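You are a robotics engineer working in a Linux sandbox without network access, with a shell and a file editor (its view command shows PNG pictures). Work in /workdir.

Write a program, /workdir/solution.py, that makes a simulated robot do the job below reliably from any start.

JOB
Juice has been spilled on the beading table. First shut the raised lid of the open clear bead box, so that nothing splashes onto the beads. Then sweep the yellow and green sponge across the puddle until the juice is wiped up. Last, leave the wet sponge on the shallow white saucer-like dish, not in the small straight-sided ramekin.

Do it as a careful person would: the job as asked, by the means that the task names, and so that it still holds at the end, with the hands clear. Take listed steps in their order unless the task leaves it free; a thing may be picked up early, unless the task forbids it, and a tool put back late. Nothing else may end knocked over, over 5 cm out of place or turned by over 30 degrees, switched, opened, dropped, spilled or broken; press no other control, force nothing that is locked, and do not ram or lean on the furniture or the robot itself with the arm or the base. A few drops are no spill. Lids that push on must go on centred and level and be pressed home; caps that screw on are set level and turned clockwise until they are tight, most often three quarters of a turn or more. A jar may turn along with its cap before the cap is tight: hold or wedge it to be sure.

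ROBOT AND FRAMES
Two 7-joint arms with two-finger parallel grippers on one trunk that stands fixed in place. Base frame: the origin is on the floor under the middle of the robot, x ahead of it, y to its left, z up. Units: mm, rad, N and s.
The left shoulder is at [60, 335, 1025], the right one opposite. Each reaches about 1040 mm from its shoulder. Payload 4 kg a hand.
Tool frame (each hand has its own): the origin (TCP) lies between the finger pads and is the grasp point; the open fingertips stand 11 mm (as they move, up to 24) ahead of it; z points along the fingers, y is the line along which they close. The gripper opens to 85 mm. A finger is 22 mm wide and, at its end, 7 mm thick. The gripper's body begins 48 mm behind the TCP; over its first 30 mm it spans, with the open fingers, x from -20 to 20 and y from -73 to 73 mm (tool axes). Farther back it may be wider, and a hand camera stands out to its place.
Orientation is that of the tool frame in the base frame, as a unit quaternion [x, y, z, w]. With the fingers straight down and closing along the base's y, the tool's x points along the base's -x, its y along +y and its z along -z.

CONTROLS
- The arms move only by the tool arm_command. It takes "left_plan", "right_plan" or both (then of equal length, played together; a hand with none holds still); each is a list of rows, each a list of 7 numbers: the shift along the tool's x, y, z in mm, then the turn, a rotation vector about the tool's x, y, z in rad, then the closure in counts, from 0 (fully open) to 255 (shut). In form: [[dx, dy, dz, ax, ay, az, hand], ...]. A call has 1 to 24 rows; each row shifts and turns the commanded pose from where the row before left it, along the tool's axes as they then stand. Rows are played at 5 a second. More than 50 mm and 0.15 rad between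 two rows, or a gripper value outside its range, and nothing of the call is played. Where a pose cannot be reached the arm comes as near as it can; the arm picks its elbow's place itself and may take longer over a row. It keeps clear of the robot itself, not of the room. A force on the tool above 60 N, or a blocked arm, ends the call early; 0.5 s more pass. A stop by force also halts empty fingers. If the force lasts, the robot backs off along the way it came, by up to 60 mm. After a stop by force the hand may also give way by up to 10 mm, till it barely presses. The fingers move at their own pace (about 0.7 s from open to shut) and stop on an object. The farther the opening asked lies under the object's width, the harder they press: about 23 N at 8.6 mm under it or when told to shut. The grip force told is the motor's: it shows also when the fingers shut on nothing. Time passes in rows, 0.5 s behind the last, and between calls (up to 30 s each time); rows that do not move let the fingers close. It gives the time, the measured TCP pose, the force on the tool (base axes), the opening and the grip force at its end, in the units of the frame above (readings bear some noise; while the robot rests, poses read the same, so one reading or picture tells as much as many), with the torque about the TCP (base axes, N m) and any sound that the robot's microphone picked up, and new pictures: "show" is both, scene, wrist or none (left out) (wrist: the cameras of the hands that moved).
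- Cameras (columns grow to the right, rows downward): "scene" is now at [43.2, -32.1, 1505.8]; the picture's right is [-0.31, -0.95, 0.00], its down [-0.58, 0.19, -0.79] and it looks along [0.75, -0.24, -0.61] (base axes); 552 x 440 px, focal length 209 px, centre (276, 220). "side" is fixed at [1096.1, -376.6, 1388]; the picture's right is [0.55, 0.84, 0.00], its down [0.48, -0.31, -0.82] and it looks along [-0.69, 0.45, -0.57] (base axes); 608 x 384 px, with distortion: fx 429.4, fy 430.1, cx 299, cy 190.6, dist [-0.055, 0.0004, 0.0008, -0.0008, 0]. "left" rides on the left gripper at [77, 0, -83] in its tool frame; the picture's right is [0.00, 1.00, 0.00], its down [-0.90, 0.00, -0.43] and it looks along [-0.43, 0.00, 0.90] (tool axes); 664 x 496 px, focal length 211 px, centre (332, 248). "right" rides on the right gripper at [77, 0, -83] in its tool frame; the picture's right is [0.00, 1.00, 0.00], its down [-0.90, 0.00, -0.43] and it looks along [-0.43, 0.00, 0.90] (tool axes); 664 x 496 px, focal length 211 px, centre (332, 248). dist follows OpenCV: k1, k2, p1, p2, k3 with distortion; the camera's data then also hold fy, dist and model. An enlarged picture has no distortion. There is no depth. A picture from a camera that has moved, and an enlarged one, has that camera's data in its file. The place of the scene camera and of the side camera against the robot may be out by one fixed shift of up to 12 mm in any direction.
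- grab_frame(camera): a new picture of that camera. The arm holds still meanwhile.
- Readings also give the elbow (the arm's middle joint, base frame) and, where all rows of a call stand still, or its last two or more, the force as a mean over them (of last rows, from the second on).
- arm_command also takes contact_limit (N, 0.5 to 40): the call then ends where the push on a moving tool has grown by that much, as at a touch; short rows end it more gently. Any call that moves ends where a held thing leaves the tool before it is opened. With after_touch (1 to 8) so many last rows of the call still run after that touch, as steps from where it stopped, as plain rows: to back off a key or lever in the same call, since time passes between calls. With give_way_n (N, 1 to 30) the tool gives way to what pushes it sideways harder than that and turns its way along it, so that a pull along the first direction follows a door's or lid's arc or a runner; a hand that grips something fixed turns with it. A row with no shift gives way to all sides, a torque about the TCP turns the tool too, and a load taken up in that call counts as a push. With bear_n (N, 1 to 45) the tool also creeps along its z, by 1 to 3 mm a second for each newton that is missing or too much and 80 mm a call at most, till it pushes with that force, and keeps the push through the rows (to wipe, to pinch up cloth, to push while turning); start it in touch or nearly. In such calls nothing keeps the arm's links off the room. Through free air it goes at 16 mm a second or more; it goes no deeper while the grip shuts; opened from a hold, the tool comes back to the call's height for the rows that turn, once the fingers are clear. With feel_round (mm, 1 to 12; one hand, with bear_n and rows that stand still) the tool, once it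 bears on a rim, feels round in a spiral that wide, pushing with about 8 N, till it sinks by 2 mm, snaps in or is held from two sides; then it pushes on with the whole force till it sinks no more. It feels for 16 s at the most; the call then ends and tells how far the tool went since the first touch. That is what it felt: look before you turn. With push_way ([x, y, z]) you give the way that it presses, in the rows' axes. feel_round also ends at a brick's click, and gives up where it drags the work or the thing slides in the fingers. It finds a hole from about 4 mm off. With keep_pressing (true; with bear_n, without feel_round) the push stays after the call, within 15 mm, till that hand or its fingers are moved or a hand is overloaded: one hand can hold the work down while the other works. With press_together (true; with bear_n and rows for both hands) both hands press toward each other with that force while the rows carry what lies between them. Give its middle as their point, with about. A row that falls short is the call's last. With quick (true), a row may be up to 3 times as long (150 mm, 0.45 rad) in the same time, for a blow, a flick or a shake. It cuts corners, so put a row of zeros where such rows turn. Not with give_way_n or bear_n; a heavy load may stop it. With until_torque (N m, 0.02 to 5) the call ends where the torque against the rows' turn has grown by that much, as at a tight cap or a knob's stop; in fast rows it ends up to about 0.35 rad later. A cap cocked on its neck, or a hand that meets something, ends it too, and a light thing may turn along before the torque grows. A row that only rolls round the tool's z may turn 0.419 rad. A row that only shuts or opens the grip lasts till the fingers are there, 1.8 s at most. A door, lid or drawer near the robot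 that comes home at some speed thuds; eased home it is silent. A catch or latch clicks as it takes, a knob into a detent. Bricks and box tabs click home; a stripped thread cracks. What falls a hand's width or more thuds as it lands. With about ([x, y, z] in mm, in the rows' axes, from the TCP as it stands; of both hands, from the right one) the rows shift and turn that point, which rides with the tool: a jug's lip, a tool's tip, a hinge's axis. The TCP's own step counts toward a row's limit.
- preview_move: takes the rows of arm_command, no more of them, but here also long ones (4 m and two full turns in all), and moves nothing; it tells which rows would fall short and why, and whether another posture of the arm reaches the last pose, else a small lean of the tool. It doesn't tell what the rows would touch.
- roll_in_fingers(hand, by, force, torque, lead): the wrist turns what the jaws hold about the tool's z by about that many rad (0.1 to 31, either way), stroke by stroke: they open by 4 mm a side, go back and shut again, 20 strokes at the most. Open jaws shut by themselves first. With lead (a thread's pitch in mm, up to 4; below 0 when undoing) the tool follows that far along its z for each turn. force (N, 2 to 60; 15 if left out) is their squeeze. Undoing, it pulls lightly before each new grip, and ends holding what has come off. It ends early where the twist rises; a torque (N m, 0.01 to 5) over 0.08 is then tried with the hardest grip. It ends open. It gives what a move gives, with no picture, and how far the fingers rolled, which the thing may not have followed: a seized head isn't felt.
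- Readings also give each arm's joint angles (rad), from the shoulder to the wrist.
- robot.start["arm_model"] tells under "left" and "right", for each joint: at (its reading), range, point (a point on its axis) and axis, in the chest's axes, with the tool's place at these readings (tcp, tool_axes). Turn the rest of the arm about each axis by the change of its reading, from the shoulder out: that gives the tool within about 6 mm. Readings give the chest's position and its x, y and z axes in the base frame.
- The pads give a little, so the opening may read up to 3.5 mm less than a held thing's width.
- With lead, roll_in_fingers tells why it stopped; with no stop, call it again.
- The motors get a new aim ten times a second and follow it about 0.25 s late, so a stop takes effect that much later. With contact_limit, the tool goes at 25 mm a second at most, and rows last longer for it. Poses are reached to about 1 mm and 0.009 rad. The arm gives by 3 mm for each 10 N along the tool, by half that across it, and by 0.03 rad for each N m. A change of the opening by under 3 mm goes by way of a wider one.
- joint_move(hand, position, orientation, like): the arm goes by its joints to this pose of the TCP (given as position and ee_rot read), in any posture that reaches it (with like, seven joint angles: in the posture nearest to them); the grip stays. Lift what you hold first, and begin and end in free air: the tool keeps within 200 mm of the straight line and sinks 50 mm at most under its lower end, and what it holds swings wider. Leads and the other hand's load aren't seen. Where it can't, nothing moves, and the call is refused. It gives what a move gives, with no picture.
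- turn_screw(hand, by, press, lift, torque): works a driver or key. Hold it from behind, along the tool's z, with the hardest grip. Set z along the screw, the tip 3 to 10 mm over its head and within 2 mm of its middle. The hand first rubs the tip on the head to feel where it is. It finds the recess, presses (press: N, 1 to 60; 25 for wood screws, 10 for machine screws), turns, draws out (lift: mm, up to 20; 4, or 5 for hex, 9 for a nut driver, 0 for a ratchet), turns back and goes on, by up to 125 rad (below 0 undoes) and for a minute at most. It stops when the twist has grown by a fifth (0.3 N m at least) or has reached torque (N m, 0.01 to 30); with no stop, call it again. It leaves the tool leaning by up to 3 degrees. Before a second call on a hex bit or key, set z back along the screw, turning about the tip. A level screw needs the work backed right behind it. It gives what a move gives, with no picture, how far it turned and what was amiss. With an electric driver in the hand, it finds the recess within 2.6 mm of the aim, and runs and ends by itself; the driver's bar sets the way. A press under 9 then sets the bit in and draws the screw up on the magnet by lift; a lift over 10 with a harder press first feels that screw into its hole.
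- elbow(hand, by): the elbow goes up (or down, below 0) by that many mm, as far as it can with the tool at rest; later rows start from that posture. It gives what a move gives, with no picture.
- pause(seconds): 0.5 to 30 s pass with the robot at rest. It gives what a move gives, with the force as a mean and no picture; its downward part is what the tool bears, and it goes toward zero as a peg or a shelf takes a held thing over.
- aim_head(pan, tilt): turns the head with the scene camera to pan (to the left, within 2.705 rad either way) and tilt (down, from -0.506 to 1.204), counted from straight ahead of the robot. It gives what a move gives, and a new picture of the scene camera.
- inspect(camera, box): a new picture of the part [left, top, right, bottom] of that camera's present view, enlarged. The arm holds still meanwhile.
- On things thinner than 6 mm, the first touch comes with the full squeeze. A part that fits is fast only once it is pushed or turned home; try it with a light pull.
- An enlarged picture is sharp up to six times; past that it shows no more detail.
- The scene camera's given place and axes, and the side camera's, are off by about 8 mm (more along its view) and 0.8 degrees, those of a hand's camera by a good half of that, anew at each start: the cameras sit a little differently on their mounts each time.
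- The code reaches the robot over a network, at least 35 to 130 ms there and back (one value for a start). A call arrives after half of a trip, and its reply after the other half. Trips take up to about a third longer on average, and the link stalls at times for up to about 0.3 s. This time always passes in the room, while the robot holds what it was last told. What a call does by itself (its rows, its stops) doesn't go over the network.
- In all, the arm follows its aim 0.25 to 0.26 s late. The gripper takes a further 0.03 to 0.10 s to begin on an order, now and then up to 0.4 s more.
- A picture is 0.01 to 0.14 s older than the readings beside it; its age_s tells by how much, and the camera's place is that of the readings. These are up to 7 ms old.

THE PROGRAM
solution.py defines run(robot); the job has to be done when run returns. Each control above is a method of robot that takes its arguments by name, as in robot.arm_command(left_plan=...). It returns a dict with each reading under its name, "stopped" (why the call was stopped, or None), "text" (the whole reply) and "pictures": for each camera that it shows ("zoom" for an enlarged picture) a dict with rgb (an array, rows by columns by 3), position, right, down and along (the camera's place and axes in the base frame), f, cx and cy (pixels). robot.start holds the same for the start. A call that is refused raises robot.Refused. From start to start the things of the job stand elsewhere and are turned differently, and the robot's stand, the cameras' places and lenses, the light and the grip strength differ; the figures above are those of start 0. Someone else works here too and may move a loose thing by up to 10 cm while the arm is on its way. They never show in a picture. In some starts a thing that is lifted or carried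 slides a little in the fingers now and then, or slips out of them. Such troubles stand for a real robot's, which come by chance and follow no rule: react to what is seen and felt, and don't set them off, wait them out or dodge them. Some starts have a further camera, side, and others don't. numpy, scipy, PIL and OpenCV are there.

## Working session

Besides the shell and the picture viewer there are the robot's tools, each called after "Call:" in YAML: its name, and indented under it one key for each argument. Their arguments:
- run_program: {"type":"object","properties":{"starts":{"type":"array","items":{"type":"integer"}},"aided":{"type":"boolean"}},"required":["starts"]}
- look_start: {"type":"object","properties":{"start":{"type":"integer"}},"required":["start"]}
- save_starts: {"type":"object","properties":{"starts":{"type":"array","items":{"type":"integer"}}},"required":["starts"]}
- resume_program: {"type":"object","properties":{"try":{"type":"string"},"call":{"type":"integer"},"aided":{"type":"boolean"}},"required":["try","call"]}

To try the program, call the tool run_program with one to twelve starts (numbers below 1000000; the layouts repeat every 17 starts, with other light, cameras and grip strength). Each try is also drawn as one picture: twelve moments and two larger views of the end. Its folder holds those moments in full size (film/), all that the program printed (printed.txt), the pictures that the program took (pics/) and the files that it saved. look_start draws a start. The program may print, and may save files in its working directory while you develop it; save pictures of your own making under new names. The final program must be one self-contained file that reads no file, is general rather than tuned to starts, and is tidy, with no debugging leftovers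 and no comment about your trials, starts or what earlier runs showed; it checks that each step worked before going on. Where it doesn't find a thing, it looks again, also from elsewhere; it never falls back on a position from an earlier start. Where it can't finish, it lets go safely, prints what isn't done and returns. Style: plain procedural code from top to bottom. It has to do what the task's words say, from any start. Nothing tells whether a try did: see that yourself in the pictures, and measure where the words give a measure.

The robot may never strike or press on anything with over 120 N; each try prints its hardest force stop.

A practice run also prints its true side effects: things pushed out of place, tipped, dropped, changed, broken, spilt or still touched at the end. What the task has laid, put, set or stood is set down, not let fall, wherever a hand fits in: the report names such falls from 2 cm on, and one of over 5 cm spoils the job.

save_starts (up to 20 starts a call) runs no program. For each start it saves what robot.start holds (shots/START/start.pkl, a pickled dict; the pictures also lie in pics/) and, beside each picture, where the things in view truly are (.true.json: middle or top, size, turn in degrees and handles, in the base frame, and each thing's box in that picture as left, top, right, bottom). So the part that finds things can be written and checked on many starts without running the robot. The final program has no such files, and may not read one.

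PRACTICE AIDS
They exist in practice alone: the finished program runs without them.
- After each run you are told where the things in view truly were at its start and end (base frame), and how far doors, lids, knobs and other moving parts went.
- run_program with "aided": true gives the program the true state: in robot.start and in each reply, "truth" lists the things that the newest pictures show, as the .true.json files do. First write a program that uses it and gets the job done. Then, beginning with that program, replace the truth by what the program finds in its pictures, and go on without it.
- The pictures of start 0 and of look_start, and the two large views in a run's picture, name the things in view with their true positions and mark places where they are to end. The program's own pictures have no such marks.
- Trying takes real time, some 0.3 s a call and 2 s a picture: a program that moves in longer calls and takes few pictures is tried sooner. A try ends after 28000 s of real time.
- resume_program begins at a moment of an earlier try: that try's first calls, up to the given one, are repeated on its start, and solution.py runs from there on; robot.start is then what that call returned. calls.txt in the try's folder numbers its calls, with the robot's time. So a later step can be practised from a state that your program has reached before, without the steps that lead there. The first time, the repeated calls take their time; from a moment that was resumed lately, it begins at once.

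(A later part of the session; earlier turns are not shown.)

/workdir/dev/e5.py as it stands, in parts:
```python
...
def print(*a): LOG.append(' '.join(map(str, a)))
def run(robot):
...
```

```bash
cd /workdir && cat > dev/data.py <<'EOF'
import pickle, glob, re, numpy as np
def load():
    D = {}
    for d in sorted(glob.glob('/workdir/runs/00[67]_start*')):
        n = int(re.search(r'start(\d+)', d).group(1))
        D[n] = {s['tag']: s for s in pickle.load(open(d + '/shots.pkl', 'rb'))}
    return D
def truth(s, name):
    for t in s['truth']:
        if t['name'] == name: return t
EOF
cd dev; python3 - <<'EOF'
from data import *
import cv2
D=load()
for n in (18,19,23,33):
    print(n,[(k,truth(s,'repair dish')['centre'][:2], np.round(s['read']['right_position']).tolist()) for k,s in D[n].items() if k in('R2','puddle','hover','dish') and truth(s,'repair dish')])
import subprocess
print(subprocess.run("grep -h -c STOP /workdir/runs/00[67]*/log.txt | tr '\n' ' '; grep -h STOP /workdir/runs/00[67]*/log.txt | awk '{print $7}' | tr '\n' ' '; grep -h heard /workdir/runs/00[67]*/log.txt | sed 's/.*\\[//' | sort | uniq -c",shell=True,capture_output=True,text=True).stdout)
ims=[cv2.resize(D[n]['L2']['pic']['rgb'],(400,300),interpolation=cv2.INTER_AREA) for n in sorted(D)][:16]
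cv2.imwrite('/tmp/a.png',np.vstack([np.hstack(ims[i:i+4]) for i in range(0,16,4)])[...,::-1])
EOF
```

```text
18 [('R2', [555.0, -132.0], [559.0, -101.0, 1154.0]), ('puddle', [555.0, -132.0], [658.0, -37.0, 965.0]), ('hover', [555.0, -132.0], [625.0, 64.0, 832.0]), ('dish', [581.0, -188.0], [556.0, -131.0, 830.0])]
19 [('R2', [526.0, -210.0], [561.0, -100.0, 1154.0]), ('puddle', [526.0, -210.0], [606.0, -84.0, 966.0]), ('hover', [526.0, -210.0], [495.0, -79.0, 828.0]), ('dish', [576.0, -237.0], [527.0, -211.0, 830.0])]
23 [('R2', [798.0, -314.0], [561.0, -100.0, 1155.0]), ('puddle', [798.0, -314.0], [708.0, -139.0, 967.0]), ('hover', [798.0, -314.0], [664.0, -59.0, 830.0]), ('dish', [779.0, -268.0], [797.0, -316.0, 830.0])]
33 [('R2', [501.0, -220.0], [559.0, -99.0, 1155.0]), ('puddle', [501.0, -220.0], [606.0, -85.0, 967.0]), ('hover', [501.0, -220.0], [722.0, 12.0, 830.0]), ('dish', [564.0, -225.0], [500.0, -220.0, 828.0])]
1 1 1 1 1 1 1 1 1 1 1 1 1 1 1 1 1 806. 805.9] 805.9] 805.9] 805.7] 805.9] 806.2] 805.7] 805.9] 805.9] 805.9] 805.9] 805.9] 805.9] 805.9] 806. 805.8]      17 'heard: click']
```

View /tmp/a.png

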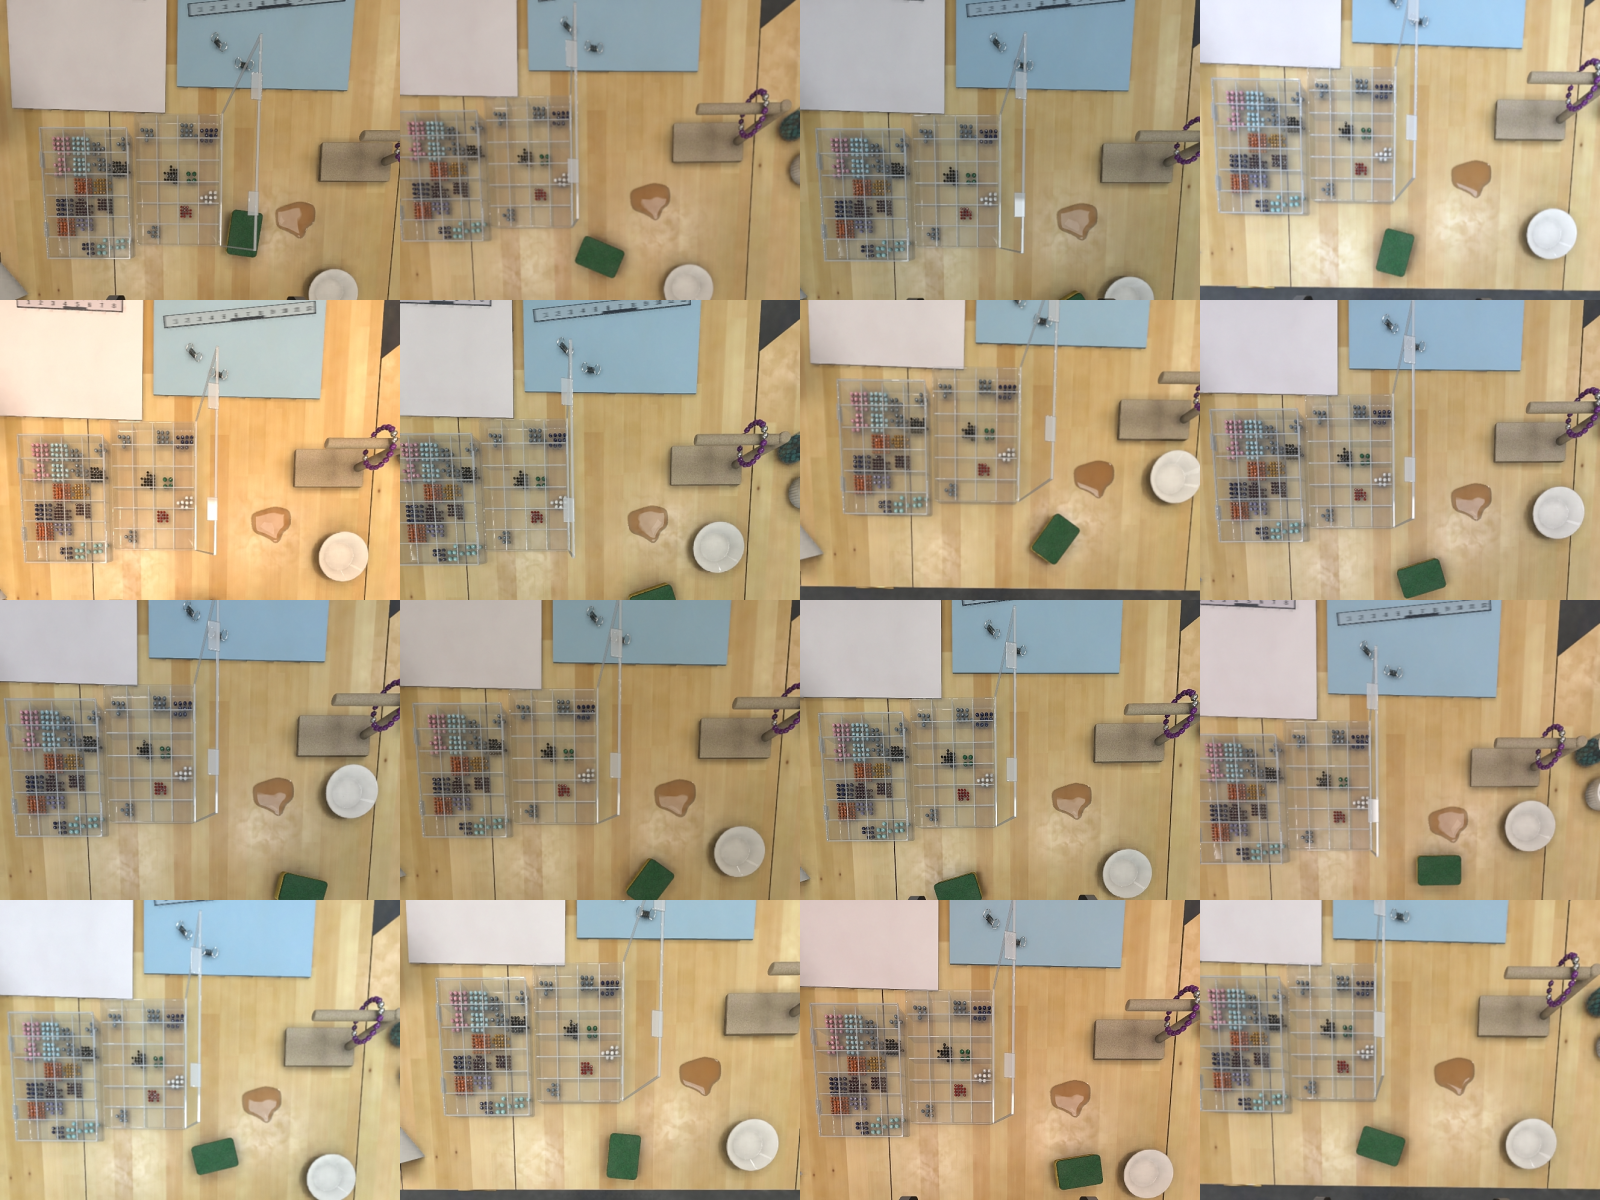

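```bash
cd /workdir/dev && cat > vis0.py <<'EOF'
import cv2
import numpy as np
from scipy.optimize import minimize

def project(pic, points):
    """Pixel positions of base-frame points; points behind the camera land far outside."""
    v = (np.asarray(points, float) - pic["position"]) @ np.array([pic["right"], pic["down"], pic["along"]]).T
    uv = v[..., :2] / np.maximum(v[..., 2:], 1e-3) * pic["f"] + [pic["cx"], pic["cy"]]
    return np.clip(uv - 0.5, -1e4, 1e4).astype(np.float32)

def top_view(pic, image, z, corner, size, mm):
    """The image as it lies on the level plane z (rows along x, columns along y), and where it is seen."""
    x, y = np.meshgrid(corner[0] + np.arange(0, size[0], mm), corner[1] + np.arange(0, size[1], mm), indexing="ij")
    uv = project(pic, np.dstack([x, y, np.full(x.shape, z)]))
    seen = (uv >= 1).all(-1) & (uv <= np.array(image.shape[1::-1]) - 2).all(-1)
    return cv2.remap(image, uv, None, cv2.INTER_LINEAR, borderMode=cv2.BORDER_REPLICATE), seen
EOF
python3 - <<'EOF'
from data import *; from vis0 import *
D=load(); ims=[]
for n in (23,21):
  P=truth(D[n]['L2'],'far bead box lid')['pivot']
  for k in ('L1','L2','pre','L4'):
    pic=D[n][k]['pic']
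    im,seen=top_view(pic,pic['rgb'],776,(P[0]-170,P[1]-100),(340,330),0.75)
    im=im.copy(); im[~seen]=0
    for x in (-131,131):
        for y in (0,175): cv2.circle(im,(int((y+100)/.75),int((x+170)/.75)),3,(255,0,0),1)
    ims.append(im)
print(pic['f'],pic['cx'],pic['cy'])
cv2.imwrite('/tmp/a.png',np.vstack([np.hstack(ims[i:i+4]) for i in range(0,8,4)])[...,::-1])
EOF
```

```text
366.9 332.0 431.1
```

View /tmp/a.png

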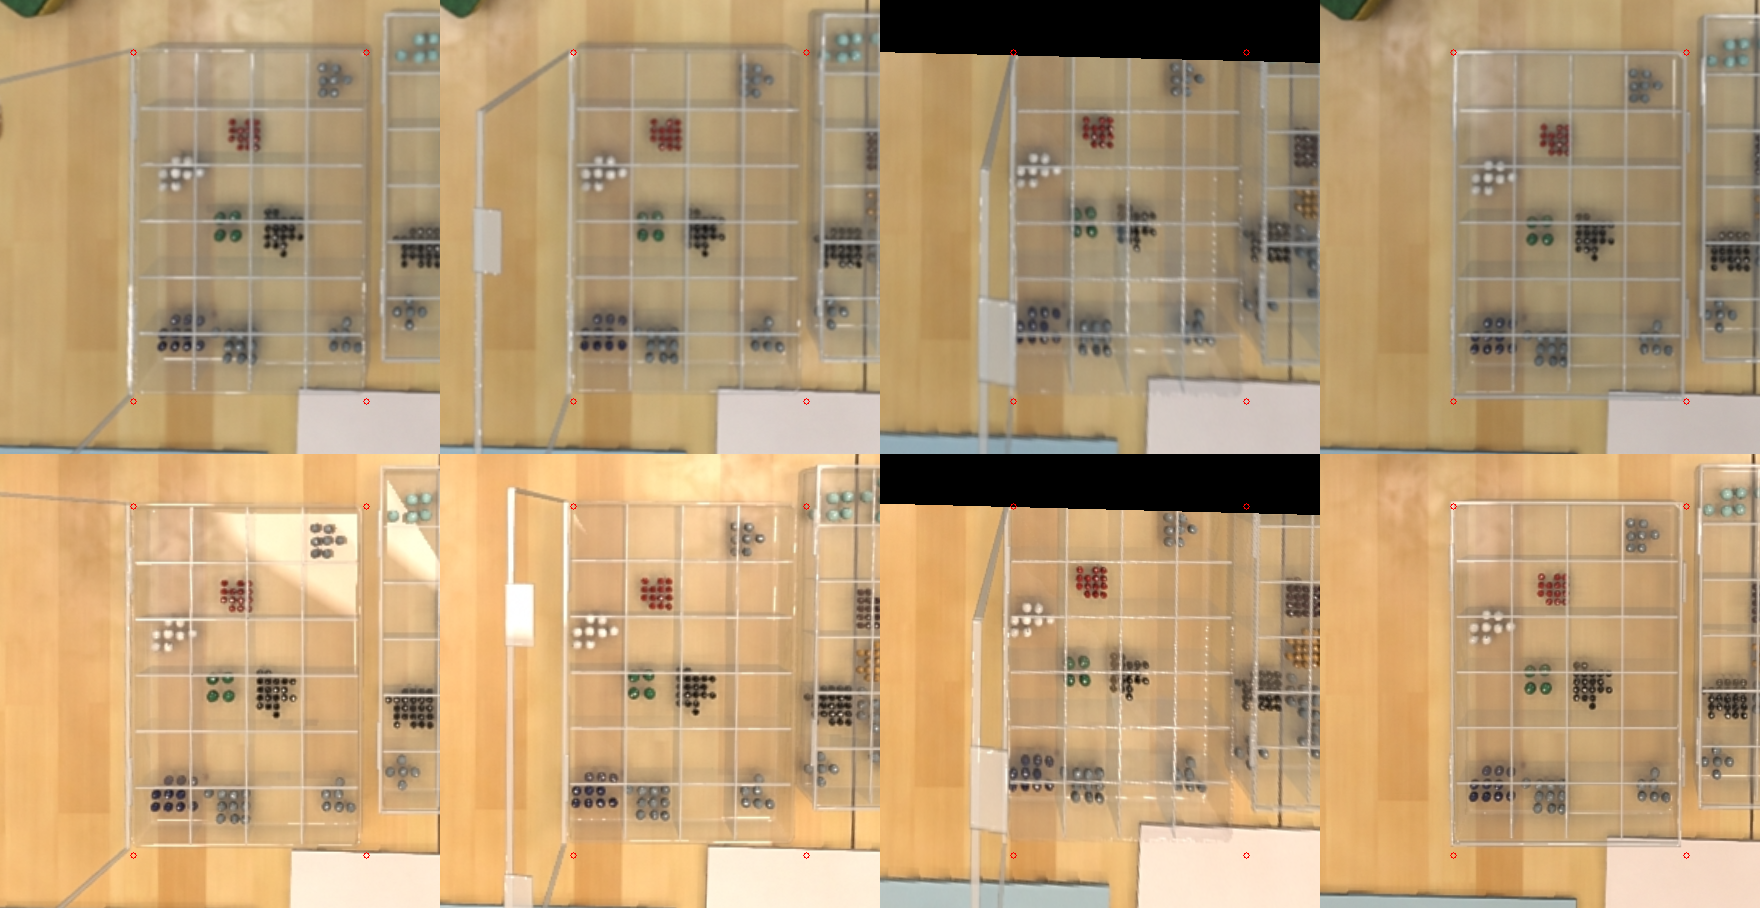

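```bash
cd /workdir/dev && cat > vis1.py <<'EOF'
from vis0 import *
UP = np.array([0.0, 0.0, 1.0])
CELL = 42.3
LID_LENGTH, LID_WIDTH = 258.0, 173.0
DIVIDER_TOP, HINGE_HEIGHT = 33.0, 37.0
AREA_CORNER, AREA_SIZE = (350.0, -550.0), (800.0, 1150.0)

def blur(image, sigma):
    return cv2.GaussianBlur(image, (0, 0), sigma)

def heading(yaw):
    return np.array([np.cos(np.radians(yaw)), np.sin(np.radians(yaw)), 0.0])

def paleness(pic):
    rgb = pic["rgb"].astype(np.float32)
    return (rgb[..., 2] - rgb[..., 0]) / (rgb[..., 2] + rgb[..., 0] + 20)

def table_height(first, second):
    def match(z):
        layers = []
        for pic in (first, second):
            view, seen = top_view(pic, paleness(pic), z, AREA_CORNER, AREA_SIZE, 3.0)
            layers.append((np.tanh((blur(view, 1) - blur(view, 5)) / 0.01), seen))
        both = layers[0][1] & layers[1][1]
        return np.corrcoef(layers[0][0][both], layers[1][0][both])[0, 1] if both.sum() > 5000 else -1
    z = max(np.arange(600.0, 900.0, 6.0), key=match)
    z = max(z + np.arange(-6.0, 6.5, 1.0), key=match)
    return z, match(z)

def curvature(image, sigma):
    smooth = blur(image, sigma)
    return np.dstack([-sigma ** 2 / 4 * cv2.Sobel(smooth, -1, *order) for order in ((2, 0), (1, 1), (0, 2))])

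def line_strength(bend, nx, ny):
    across = bend[..., 0] * nx * nx + 2 * bend[..., 1] * nx * ny + bend[..., 2] * ny * ny
    return np.tanh(across / 0.02)

def with_lines(pic):
    return dict(pic, bends=[curvature(paleness(pic), sigma) for sigma in (1.3, 2.6)])

def line_scores(pic, lines, thick):
    t = np.linspace(0.04, 0.96, 30)[None, :, None]
    uv = project(pic, lines[:, :1] * (1 - t) + lines[:, 1:] * t)
    way = uv[:, 16:17] - uv[:, 13:14]
    way /= np.linalg.norm(way, axis=-1, keepdims=True) + 1e-6
    bend = cv2.remap(pic["bends"][thick], uv, None, cv2.INTER_LINEAR)
    return line_strength(bend, -way[..., 1], way[..., 0]).mean(1)

def divider_lines(box):
    u, v = heading(box[3]), heading(box[3] + 90)
    c = box[:3] + DIVIDER_TOP * UP
    return np.array([[c + CELL * (i * u - 2 * v), c + CELL * (i * u + 2 * v)] for i in range(-2, 3)]
                    + [[c + CELL * (i * v - 3 * u), c + CELL * (i * v + 3 * u)] for i in range(-1, 2)])

def lid_point(box, angle, along, out):
    v = heading(box[3] + 90)
    hinge = box[:3] + HINGE_HEIGHT * UP - 87.0 * v
    return hinge + along * heading(box[3]) + out * (np.cos(np.radians(angle)) * v + np.sin(np.radians(angle)) * UP)

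def lid_lines(box, angle):
    a, b, c, d = (lid_point(box, angle, s * LID_LENGTH / 2, out) for s, out in ((-1, 0), (-1, LID_WIDTH), (1, LID_WIDTH), (1, 0)))
    return np.array([[a, b], [b, c], [c, d]])

def grid_score(pics, box):
    return np.mean([line_scores(pic, divider_lines(box), 0) for pic in pics])

def lid_score(pics, box, angle):
    return np.mean([line_scores(pic, lid_lines(box, angle), 1) @ [0.3, 0.5, 0.2] for pic in pics])

def grid_candidates(pics, table, count=8):
    mm = 2.0
    bends = []
    for pic in pics:
        view, seen = top_view(pic, paleness(pic), table + DIVIDER_TOP, AREA_CORNER, AREA_SIZE, mm)
        bends.append(curvature(view, 1.2) * seen[..., None])
    best = np.full(bends[0].shape[:2], -1.0, np.float32)
    best_yaw = np.zeros_like(best)
    for yaw in np.arange(-90.0, 90.0, 2.0):
        lines = divider_lines(np.array([0, 0, 0, yaw]))[..., 1::-1] / mm + 80
        score = 0
        for group, normal in ((lines[:5], heading(yaw)), (lines[5:], heading(yaw + 90))):
            stencil = np.zeros((161, 161), np.uint8)
            cv2.polylines(stencil, np.int32(np.round(group * 16)), False, 255, 1, cv2.LINE_AA, 4)
            strength = np.mean([line_strength(bend, normal[1], normal[0]) for bend in bends], 0).astype(np.float32)
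            score = score + cv2.filter2D(strength, -1, stencil.astype(np.float32) / stencil.sum() / 2, borderType=cv2.BORDER_CONSTANT)
        best_yaw[score > best] = yaw
        best = np.maximum(best, score)
    peaks = np.argwhere(best == cv2.dilate(best, np.ones((21, 21))))
    peaks = sorted(map(tuple, peaks), key=lambda p: -best[p])[:count]
    return [np.array([*(np.array(p) * mm + AREA_CORNER), table, best_yaw[p]]) for p in peaks], [best[p] for p in peaks]

def polish(score, start, steps):
    start, steps = np.asarray(start, float), np.diag(steps)
    fit = minimize(lambda d: -score(start + d @ steps), np.zeros(len(start)), method="Nelder-Mead",
                   options=dict(initial_simplex=np.vstack([np.zeros(len(start)), np.eye(len(start))]), xatol=0.1, fatol=1e-3))
    return start + fit.x @ steps
EOF
python3 - <<'EOF'
from data import *; from vis1 import *
import time
D=load(); np.set_printoptions(precision=2,suppress=True,linewidth=200)
for n in D:
    t0=time.time()
    P=truth(D[n]['L2'],'far bead box lid')['pivot']
    pics=[with_lines(D[n][k]['pic']) for k in ('L1','L2')]
    z,q=table_height(*pics)
    C,S=grid_candidates(pics,z)
    res=[]
    for c in C:
        c=polish(lambda b:grid_score(pics,b),c,[2,2,2,1])
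        for flip in (0,180):
            b=c+[0,0,0,flip]
            a=max(np.arange(40,120,1.0),key=lambda a:lid_score(pics,b,a))
            res.append((lid_score(pics,b,a),grid_score(pics,b),a,b-[P[0],P[1]+87,740,0]))
    res.sort(key=lambda r:-r[0]-r[1])
    print(n,z,round(q,2),np.array(S[:4]),'|',*[np.array([*r[:3],*r[3]]) for r in res[:2]],round(time.time()-t0,1))
EOF
```

```text
17 745.0 0.59 [0.58 0.53 0.52 0.51] | [ 0.34  0.71 66.    3.99 -2.81  2.78 -0.42] [  0.32   0.71  54.     3.99  -2.81   2.78 179.58] 3.1
18 739.0 0.59 [0.66 0.59 0.56 0.52] | [  0.5    0.72 100.    -2.16  -2.55  -3.04   0.34] [  0.43   0.61 118.   -30.83 184.43  -4.86   0.34] 2.8
19 748.0 0.54 [0.67 0.61 0.57 0.56] | [  0.57   0.73 100.     3.51  -7.32   8.17   0.01] [  0.39   0.67 100.   -39.14  -7.33   8.49   0.03] 2.9
20 766.0 0.56 [0.24 0.23 0.22 0.22] | [  0.21   0.29  97.   -45.76 -45.19   8.53 178.86] [  0.19   0.27  89.    12.72 184.18  16.04  -0.9 ] 2.8
21 735.0 0.5 [0.61 0.57 0.56 0.54] | [  0.65   0.69 101.    -3.67  -4.49  -3.69  -0.18] [  0.41   0.62 100.   -46.44  -4.27  -2.89  -0.16] 3.0
22 747.0 0.65 [0.65 0.6  0.57 0.56] | [  0.55   0.79 101.    -3.85   5.93   5.76   0.02] [  0.3    0.79  88.    -3.85   5.93   5.76 180.02] 2.8
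23 760.0 0.65 [0.34 0.33 0.33 0.32] | [  0.21   0.45  83.     8.55 186.34  10.96  -0.26] [  0.19   0.45  74.     8.55 186.34  10.96 179.74] 3.0
24 769.0 0.54 [0.29 0.28 0.28 0.27] | [  0.29   0.48  98.    -4.24 -43.58  12.23 180.26] [  0.21   0.45  89.     8.01 187.44  16.04   0.3 ] 2.9
25 750.0 0.52 [0.68 0.63 0.6  0.57] | [ 0.33  0.75 68.    3.59  2.69  9.98  0.09] [  0.42   0.64  50.   -25.24 189.82  12.58 180.23] 3.0
26 743.0 0.55 [0.67 0.61 0.61 0.54] | [  0.54   0.8  100.    -0.31  -2.12   2.12   0.18] [  0.41   0.7   40.   -28.75 185.11   2.3    0.31] 2.9
27 732.0 0.51 [0.55 0.52 0.48 0.46] | [  0.57   0.52 101.    -1.27  -1.08  -8.09   0.52] [  0.41   0.47 113.   -30.67 188.26 -11.96   0.56] 3.0
28 738.0 0.65 [0.68 0.61 0.6  0.58] | [  0.49   0.76 101.    -2.38  -0.35  -3.08   0.13] [  0.31   0.69 100.   -44.98  -0.5   -2.64   0.14] 2.9
29 740.0 0.59 [0.54 0.49 0.49 0.48] | [  0.48   0.74 100.    -5.74  -4.11  -8.22  -0.42] [  0.38   0.67 100.   -48.48  -3.78  -7.93  -0.48] 3.0
30 750.0 0.61 [0.61 0.54 0.53 0.47] | [  0.39   0.7  100.     0.    -2.98   8.05   0.38] [  0.29   0.7   54.     0.    -2.98   8.05 180.38] 2.8
31 747.0 0.58 [0.59 0.56 0.51 0.48] | [  0.53   0.82 100.     3.05   0.36   2.8   -0.05] [  0.46   0.72  50.   -24.65 187.74   2.57 180.06] 3.0
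32 741.0 0.68 [0.63 0.59 0.57 0.52] | [  0.52   0.74 100.     0.79 -10.1   -0.58  -0.38] [  0.32   0.64 100.   -42.11  -9.82   0.11  -0.43] 3.0
33 746.0 0.57 [0.63 0.57 0.56 0.53] | [  0.55   0.78 100.    -4.19  -3.48   2.88  -0.31] [ 0.42  0.68 67.   38.12 -3.74  4.53 -0.34] 3.2
```

```bash
cd /workdir/dev && cat > vis2.py <<'EOF'
from vis1 import *
from scipy.spatial.transform import Rotation
from scipy.optimize import least_squares

def axes_of(pic):
    return np.array([pic["right"], pic["down"], pic["along"]])

def corrected(pic, error):
    axes = axes_of(pic)
    right, down, along = Rotation.from_rotvec(np.radians(error[3:])).as_matrix() @ axes
    return dict(pic, position=pic["position"] + error[:3] @ axes, right=right, down=down, along=along)

def rays(pic, uv):
    way = np.column_stack([(uv + 0.5 - [pic["cx"], pic["cy"]]) / pic["f"], np.ones(len(uv))]) @ axes_of(pic)
    return way / np.linalg.norm(way, axis=1, keepdims=True)

def on_plane(pic, uv, z):
    way = rays(pic, uv)
    return pic["position"] + way * ((z - pic["position"][2]) / way[:, 2:])

def green_mask(rgb):
    r, g, b = np.moveaxis(blur(rgb.astype(np.float32), 1.0), -1, 0)
    return (g > 1.12 * r + 3) & (g > 1.08 * b + 3)

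def find_sponge(pic, table):
    mask = cv2.morphologyEx(green_mask(pic["rgb"]).astype(np.uint8), cv2.MORPH_OPEN, np.ones((3, 3)))
    best = None
    for outline in cv2.findContours(mask, cv2.RETR_EXTERNAL, cv2.CHAIN_APPROX_NONE)[0]:
        points = on_plane(pic, outline[:, 0], table + 30)[:, :2].astype(np.float32)
        centre, (a, b), yaw = cv2.minAreaRect(points)
        if a < b: a, b, yaw = b, a, yaw + 90
        if 60 < a < 120 and 40 < b < 85:
            best = (np.array(centre), yaw, a, b, cv2.contourArea(points) / a / b)
    return best
EOF
python3 - <<'EOF'
from data import *; from vis2 import *
import time
D=load(); np.set_printoptions(precision=1,suppress=True,linewidth=200)
for n in D:
    out=[]
    for k in ('R2','hover'):
        s=D[n][k]; t=truth(s,'sponge'); r=find_sponge(s['pic'],740)
        c=np.array(t['corners'])[:,:2]; e=max([c[1]-c[0],c[2]-c[1]],key=np.linalg.norm); yaw=np.degrees(np.arctan2(e[1],e[0]))
        if r is None: out.append(None); continue
        d=r[0]-t['centre'][:2]
        R=Rotation.from_quat(s['read']['right_ee_rot']); y=R.apply([0,1,0])[:2]
        out.append(np.array([d@[-y[1],y[0]],d@y,(r[1]-yaw+90)%180-90,r[2],r[3],r[4]*100]))
    print(n,*out)
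ims=[cv2.resize(D[n][k]['pic']['rgb'],(400,300),interpolation=cv2.INTER_AREA) for k in ('R2','puddle','hover','dish') for n in (17,21,27,33)]
cv2.imwrite('/tmp/a.png',np.vstack([np.hstack(ims[i:i+4]) for i in range(0,16,4)])[...,::-1])
EOF
```

```text
17 [-4.7 -1.2 -0.4 91.5 62.2 95.5] [-3.7 -3.8 -0.3 90.  61.4 97.4]
18 [-1.2 -5.4  0.3 91.4 60.6 96. ] [-0.2 -4.3  0.8 90.5 60.3 97.5]
19 [ 1.  -1.4  0.8 93.1 63.  92. ] [ 0.9 -1.4  0.2 91.8 61.8 95.7]
20 [ 4.6 -5.6 -0.2 95.8 66.  96. ] [-0.7 -0.4 -0.1 98.3 67.  97.6]
21 [ 3.5 -6.1 -0.3 94.1 63.7 94.1] [ 2.2 -5.7 -0.7 95.8 65.6 96.2]
22 [-2.3 -6.3  0.1 95.8 64.6 95.6] [ -5.1  -3.9   0.  101.   68.4  97.4]
23 [ 1.2 -3.6  0.2 91.2 61.5 95.8] [ 3.  -4.8 -0.2 88.1 59.7 97. ]
24 [-0.4 -4.2 -0.5 92.  62.2 95.8] [ 2.  -4.2 -0.5 92.  62.1 97.1]
25 [ 0.4  4.7 -0.7 94.  65.7 93.4] [ 0.5  2.9 -0.9 97.1 66.  96.6]
26 [ 5.4 -0.8  0.2 92.6 62.6 96. ] [ 3.2  1.5 -0.1 94.6 64.9 95.3]
27 [-8.7  1.2  0.4 92.5 62.6 93.5] [-6.7  1.2  0.2 91.1 62.5 95.8]
28 [-1.3  4.3 -0.6 93.6 63.3 95.8] [-3.8  5.6 -0.3 97.4 66.3 97. ]
29 [-1.   3.   0.1 96.6 65.7 95.9] [ -5.4   2.   -0.  100.8  68.5  97. ]
30 [ 4.9  1.1  0.3 92.1 62.4 96.6] [ 5.7  2.  -0.  92.3 62.6 96.8]
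31 [-0.6 -2.3 -0.4 93.8 63.3 95.6] [-2.3 -2.7 -0.6 96.2 65.1 97.4]
32 [ -1.9 -10.6  -0.4  96.8  64.6  95.8] [-5.8 -3.8  0.1 96.2 65.6 97.8]
33 [-3.2  2.4  0.6 92.5 62.2 95.9] [ 0.1  0.8  0.3 93.  62.5 96.9]
```

View /tmp/a.png

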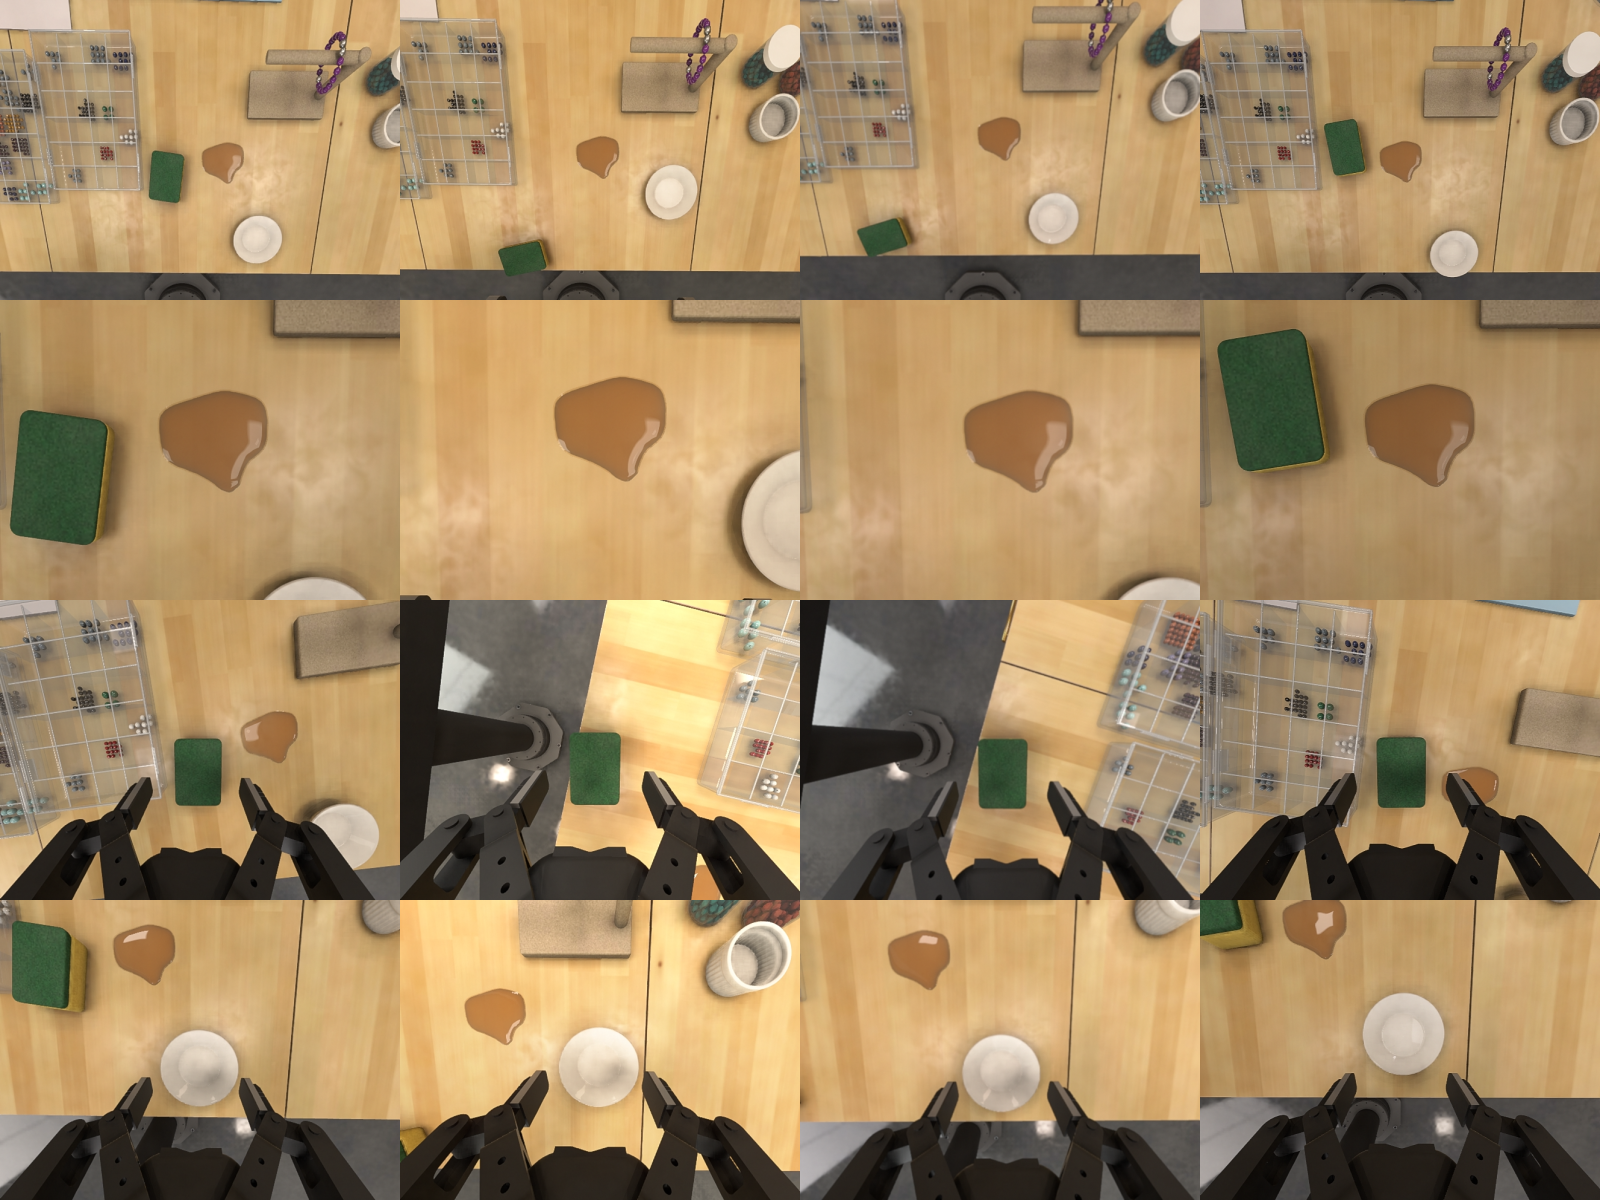

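```bash
cd /workdir/dev && cat > vis3.py <<'EOF'
from vis2 import *
from itertools import combinations

def features(pic):
    gray = cv2.cvtColor(pic["rgb"], cv2.COLOR_RGB2GRAY)
    points, descriptors = cv2.SIFT_create(1500, contrastThreshold=0.012, enable_precise_upscale=True).detectAndCompute(gray, None)
    return np.array([p.pt for p in points]), descriptors

def meet(first, second, a, b):
    """Where the rays of matched pixels come closest, and by how many pixels they miss each other."""
    r, s = rays(first, a), rays(second, b)
    base = second["position"] - first["position"]
    normal = np.cross(r, s)
    size = np.linalg.norm(normal, axis=1) + 1e-9
    d1 = np.sum(np.cross(base, s) * normal, 1) / size ** 2
    d2 = np.sum(np.cross(base, r) * normal, 1) / size ** 2
    miss = normal @ base / size / np.hypot(d1 / first["f"], d2 / second["f"])
    return first["position"] + r * d1[:, None], miss

def calibrate(pics, verbose=False):
    found = [features(pic) for pic in pics]
    pairs = []
    for i, j in combinations(range(len(pics)), 2):
        matches = [m for m, other in cv2.BFMatcher().knnMatch(found[i][1], found[j][1], 2) if m.distance < 0.75 * other.distance]
        if not matches: continue
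        a, b = found[i][0][[m.queryIdx for m in matches]], found[j][0][[m.trainIdx for m in matches]]
        points, miss = meet(pics[i], pics[j], a, b)
        keep = (abs(miss) < 15) & (points[:, 2] > 550) & (points[:, 2] < 1000)
        pairs.append((i, j, a[keep], b[keep]))
    def residual(error):
        fixed = [corrected(pic, error) for pic in pics]
        return np.concatenate([meet(fixed[i], fixed[j], a, b)[1] for i, j, a, b in pairs] + [error / [4, 4, 6, 0.5, 0.5, 0.5] * 0.3])
    error = np.zeros(6)
    for scale in (2.0, 0.4):
        error = least_squares(residual, error, loss="cauchy", f_scale=scale, x_scale=[4, 4, 6, .5, .5, .5]).x
    fixed = [corrected(pic, error) for pic in pics]
    P = [meet(fixed[i], fixed[j], a, b) for i, j, a, b in pairs]
    if verbose: print([(int((abs(m) < 1).sum())) for p, m in P], np.median(abs(residual(error))).round(2), end=' ')
    return error, np.vstack([p[abs(m) < 1] for p, m in P])
EOF
python3 - <<'EOF'
from data import *; from vis3 import *
import time
D=load(); np.set_printoptions(precision=1,suppress=True,linewidth=200)
for n in D:
    out=[]
    err,pts=calibrate([D[n][k]['pic'] for k in ('R1','R2','puddle','hover','dish')],True)
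    for k in ('R2','hover'):
        s=D[n][k]; t=truth(s,'sponge'); r=find_sponge(corrected(s['pic'],err),740)
        d=r[0]-t['centre'][:2]
        R=Rotation.from_quat(s['read']['right_ee_rot']); y=R.apply([0,1,0])[:2]
        out.append(np.array([d@[-y[1],y[0]],d@y,r[2],r[3]]))
    print(n,err,*out)
for n in list(D)[:9]:
    err,pts=calibrate([D[n][k]['pic'] for k in ('L1','L2','pre','L4')],True)
    P=truth(D[n]['L2'],'far bead box lid')['pivot']
    pics=[with_lines(corrected(D[n][k]['pic'],err)) for k in ('L1','L2')]
    c=polish(lambda b:grid_score(pics,b),[P[0],P[1]+87,740,0],[2,2,2,1])
    print(n,err,c-[P[0],P[1]+87,740,0],np.histogram(pts[:,2],np.arange(728,784,4))[0])
EOF
```

```text
[67, 13, 17, 9, 15, 20, 2, 21, 40, 20] 0.14 17 [ 2.1 -0.3 -2.   0.1  0.2  0.5] [-5.  -2.1 91.9 62.5] [-4.1 -2.1 91.2 62.1]
[100, 6, 7, 20, 5, 20, 12, 14, 32, 33] 0.19 18 [ 3.7 -0.5 -4.1  0.2 -0.3 -0.4] [-0.   0.4 91.7 60.9] [-0.9 -0.1 92.9 61.8]
[101, 4, 1, 3, 11, 6, 3, 1, 2, 8] 0.44 19 [ 1.4  0.6 -0.7  0.   0.1 -0.3] [ 0.3 -0.7 93.3 63.2] [ 0.1 -0.3 92.3 62.1]
[58, 4, 6, 14, 3, 5, 15, 2, 2, 2] 0.36 20 [-4.7 -2.8  5.5  0.1 -0.7  0.3] [ 3.5 -2.3 94.1 64.7] [ 2.8 -2.7 95.  64.7]
[88, 4, 2, 18, 9, 3, 13, 0, 4, 0] 0.4 21 [-0.2 -1.5 -6.8  0.3 -0.2  0.7] [-0.1 -6.8 95.5 64.7] [ 1.4 -5.1 99.9 68.2]
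[48, 2, 2, 11, 6, 2, 15, 0, 7, 1] 0.48 22 [-0.2 -4.9  7.2  0.  -0.1 -0.1] [ 2.  -4.5 94.1 63.5] [ 1.3 -3.5 96.4 65.2]
[62, 2, 13, 12, 6, 17, 14, 9, 8, 7] 0.31 23 [ 6.4 -2.9 -9.6  0.8 -0.   0. ] [ 0.8  2.4 92.7 62.4] [ 1.9  1.6 93.7 63.2]
[102, 5, 5, 28, 7, 6, 28, 0, 9, 0] 0.32 24 [ 1.4  2.  -7.6  0.2 -0.3  0.2] [-3.1 -2.4 93.4 63.1] [-2.1 -1.9 96.5 65. ]
[72, 2, 3, 15, 11, 2, 23, 0, 0, 1] 0.35 25 [-4.1  0.2  0.2  0.2  0.1  0.6] [-1.1 -0.5 93.9 65.7] [-0.4 -1.2 97.1 66.1]
[81, 3, 4, 8, 6, 9, 10, 3, 2, 13] 0.46 26 [-1.4  3.1 -2.8  0.4 -0.2 -0.5] [ 0.1 -0.7 93.4 63.1] [-1.6  0.4 96.7 66.3]
[92, 2, 4, 4, 11, 2, 4, 0, 3, 0] 0.38 27 [-3.9 -5.1 -6.4  0.3 -0.2  0. ] [-5.8 -3.6 93.4 63.2] [-3.8 -2.  94.7 64.8]
[80, 4, 6, 14, 10, 7, 20, 22, 11, 10] 0.23 28 [-6.3 -1.9  6.8 -0.1 -0.1  0.1] [-0.5 -0.1 92.1 62.4] [-0.3 -0.5 93.2 63.5]
[70, 3, 5, 8, 3, 8, 5, 11, 6, 3] 0.35 29 [-1.4 -1.9 15.6 -0.3  0.3  0. ] [-0.8  3.7 93.7 63.7] [ 0.9 -1.  90.7 61.6]
[89, 6, 13, 13, 10, 18, 12, 0, 1, 11] 0.28 30 [ 1.1 -0.2  0.8  0.1 -0.1 -0.5] [ 4.9  4.8 91.8 62.2] [ 5.8  3.4 91.9 62.3]
[59, 2, 4, 9, 4, 5, 4, 1, 2, 30] 0.18 31 [ 0.9 -0.9 -2.2  0.2 -0.4  0.4] [-0.8  1.1 94.2 63.5] [-2.4 -0.6 97.5 66. ]
[68, 2, 7, 12, 3, 12, 7, 1, 0, 1] 0.41 32 [-0.1 -4.2  5.7 -0.2 -1.   0.4] [-0.9  0.2 94.3 63.3] [ 0.3 -0.8 92.8 63.1]
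[56, 7, 10, 0, 12, 22, 2, 7, 1, 1] 0.38 33 [-0.9  1.1 -3.8 -0.2  0.3 -0.2] [ 0.2 -1.  93.6 62.9] [-0.9 -1.1 95.  63.9]
[61, 6, 51, 18, 82, 8] 0.27 17 [ 0.7 -0.3 -2.2  0.5 -0.2  0.3] [0.3 5.6 6.2 0. ] [ 4 18 35 38 47 50  8  3  3  0  5  5  2]
[72, 13, 319, 22, 81, 6] 0.17 18 [-0.6 -1.1 -4.9 -0.2  0.5 -0.2] [1.5 1.1 3.4 0. ] [  6  15  32  44 105  96  33  24  26  23  18  26   9]
[80, 6, 79, 10, 45, 5] 0.32 19 [ 2.3  2.7  9.  -0.4  0.2  0.1] [2.5 0.6 2.8 0.2] [ 9 18 26 44 69 21  4  1  1  4  8  3  0]
[82, 8, 121, 25, 51, 7] 0.27 20 [ 1.1  4.4 -0.8 -0.4  0.2  1. ] [-0.2  3.8  2.9  0.1] [ 3  2 25 46 61 73 33 10  5  0  7  5  7]
[87, 7, 88, 18, 36, 5] 0.39 21 [  1.1  -0.2 -10.1   0.7   1.4  -0.1] [ 4.1 -5.5 -9.4 -0.4] [12 29 20 30 43 44 21  8  6  1  2  0  0]
[94, 12, 127, 11, 22, 14] 0.2 22 [ 0.2 -5.2  0.8  0.4 -0.2 -0.2] [-1.5  3.4  3.2 -0.2] [ 6  9 26 46 64 54 19 15 10  4  3  7  6]
[94, 14, 79, 18, 78, 7] 0.21 23 [ 0.6  0.2 -2.8 -0.1  0.4  0.3] [-0.8  2.8  1.  -0.2] [ 7 17 27 45 89 59 14  6  2  1  4  8  3]
[74, 6, 150, 14, 75, 14] 0.25 24 [-0.6 -1.1  4.4 -0.2  0.3 -0.1] [0.6 3.7 0.2 0.1] [  7  29  35  70 118  31   2   2   3   4   8   3   1]
[58, 10, 152, 20, 48, 11] 0.3 25 [-1.2  0.4  8.2  0.3 -0.7 -0.3] [-0.  -2.7  0.4 -0. ] [13 19 46 33 86 61  9  5  2  2  4  2  3]
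```

```bash
cd /workdir/dev && python3 - <<'EOF'
from data import *; from vis2 import *
D=load(); ims=[]
for n,k in ((17,'dish'),(29,'dish'),(21,'dish'),(22,'hover')):
    s=D[n][k]; pic=s['pic']; R=Rotation.from_quat(s['read']['right_ee_rot']); p=np.array(s['read']['right_position'])
    im=cv2.resize(pic['rgb'][260:400,182:482],None,fx=3,fy=3,interpolation=cv2.INTER_CUBIC)
    im=(255*(im/255.)**0.6).astype(np.uint8)
    for sg in (-1,1):
        P=np.array([[11,49.5,-20],[11,49.5,11],[11,42.5,11],[-11,42.5,11],[-11,42.5,-20]])*[1,sg,1]
        uv=(project(pic,p+R.apply(P))+0.5-[182,260])*3
        cv2.polylines(im,[np.int32(uv)],False,(255,0,0),1)
    ims.append(im)
cv2.imwrite('/tmp/a.png',np.vstack([np.hstack(ims[i:i+2]) for i in range(0,4,2)])[...,::-1])
EOF
```

```text
(no output)
```

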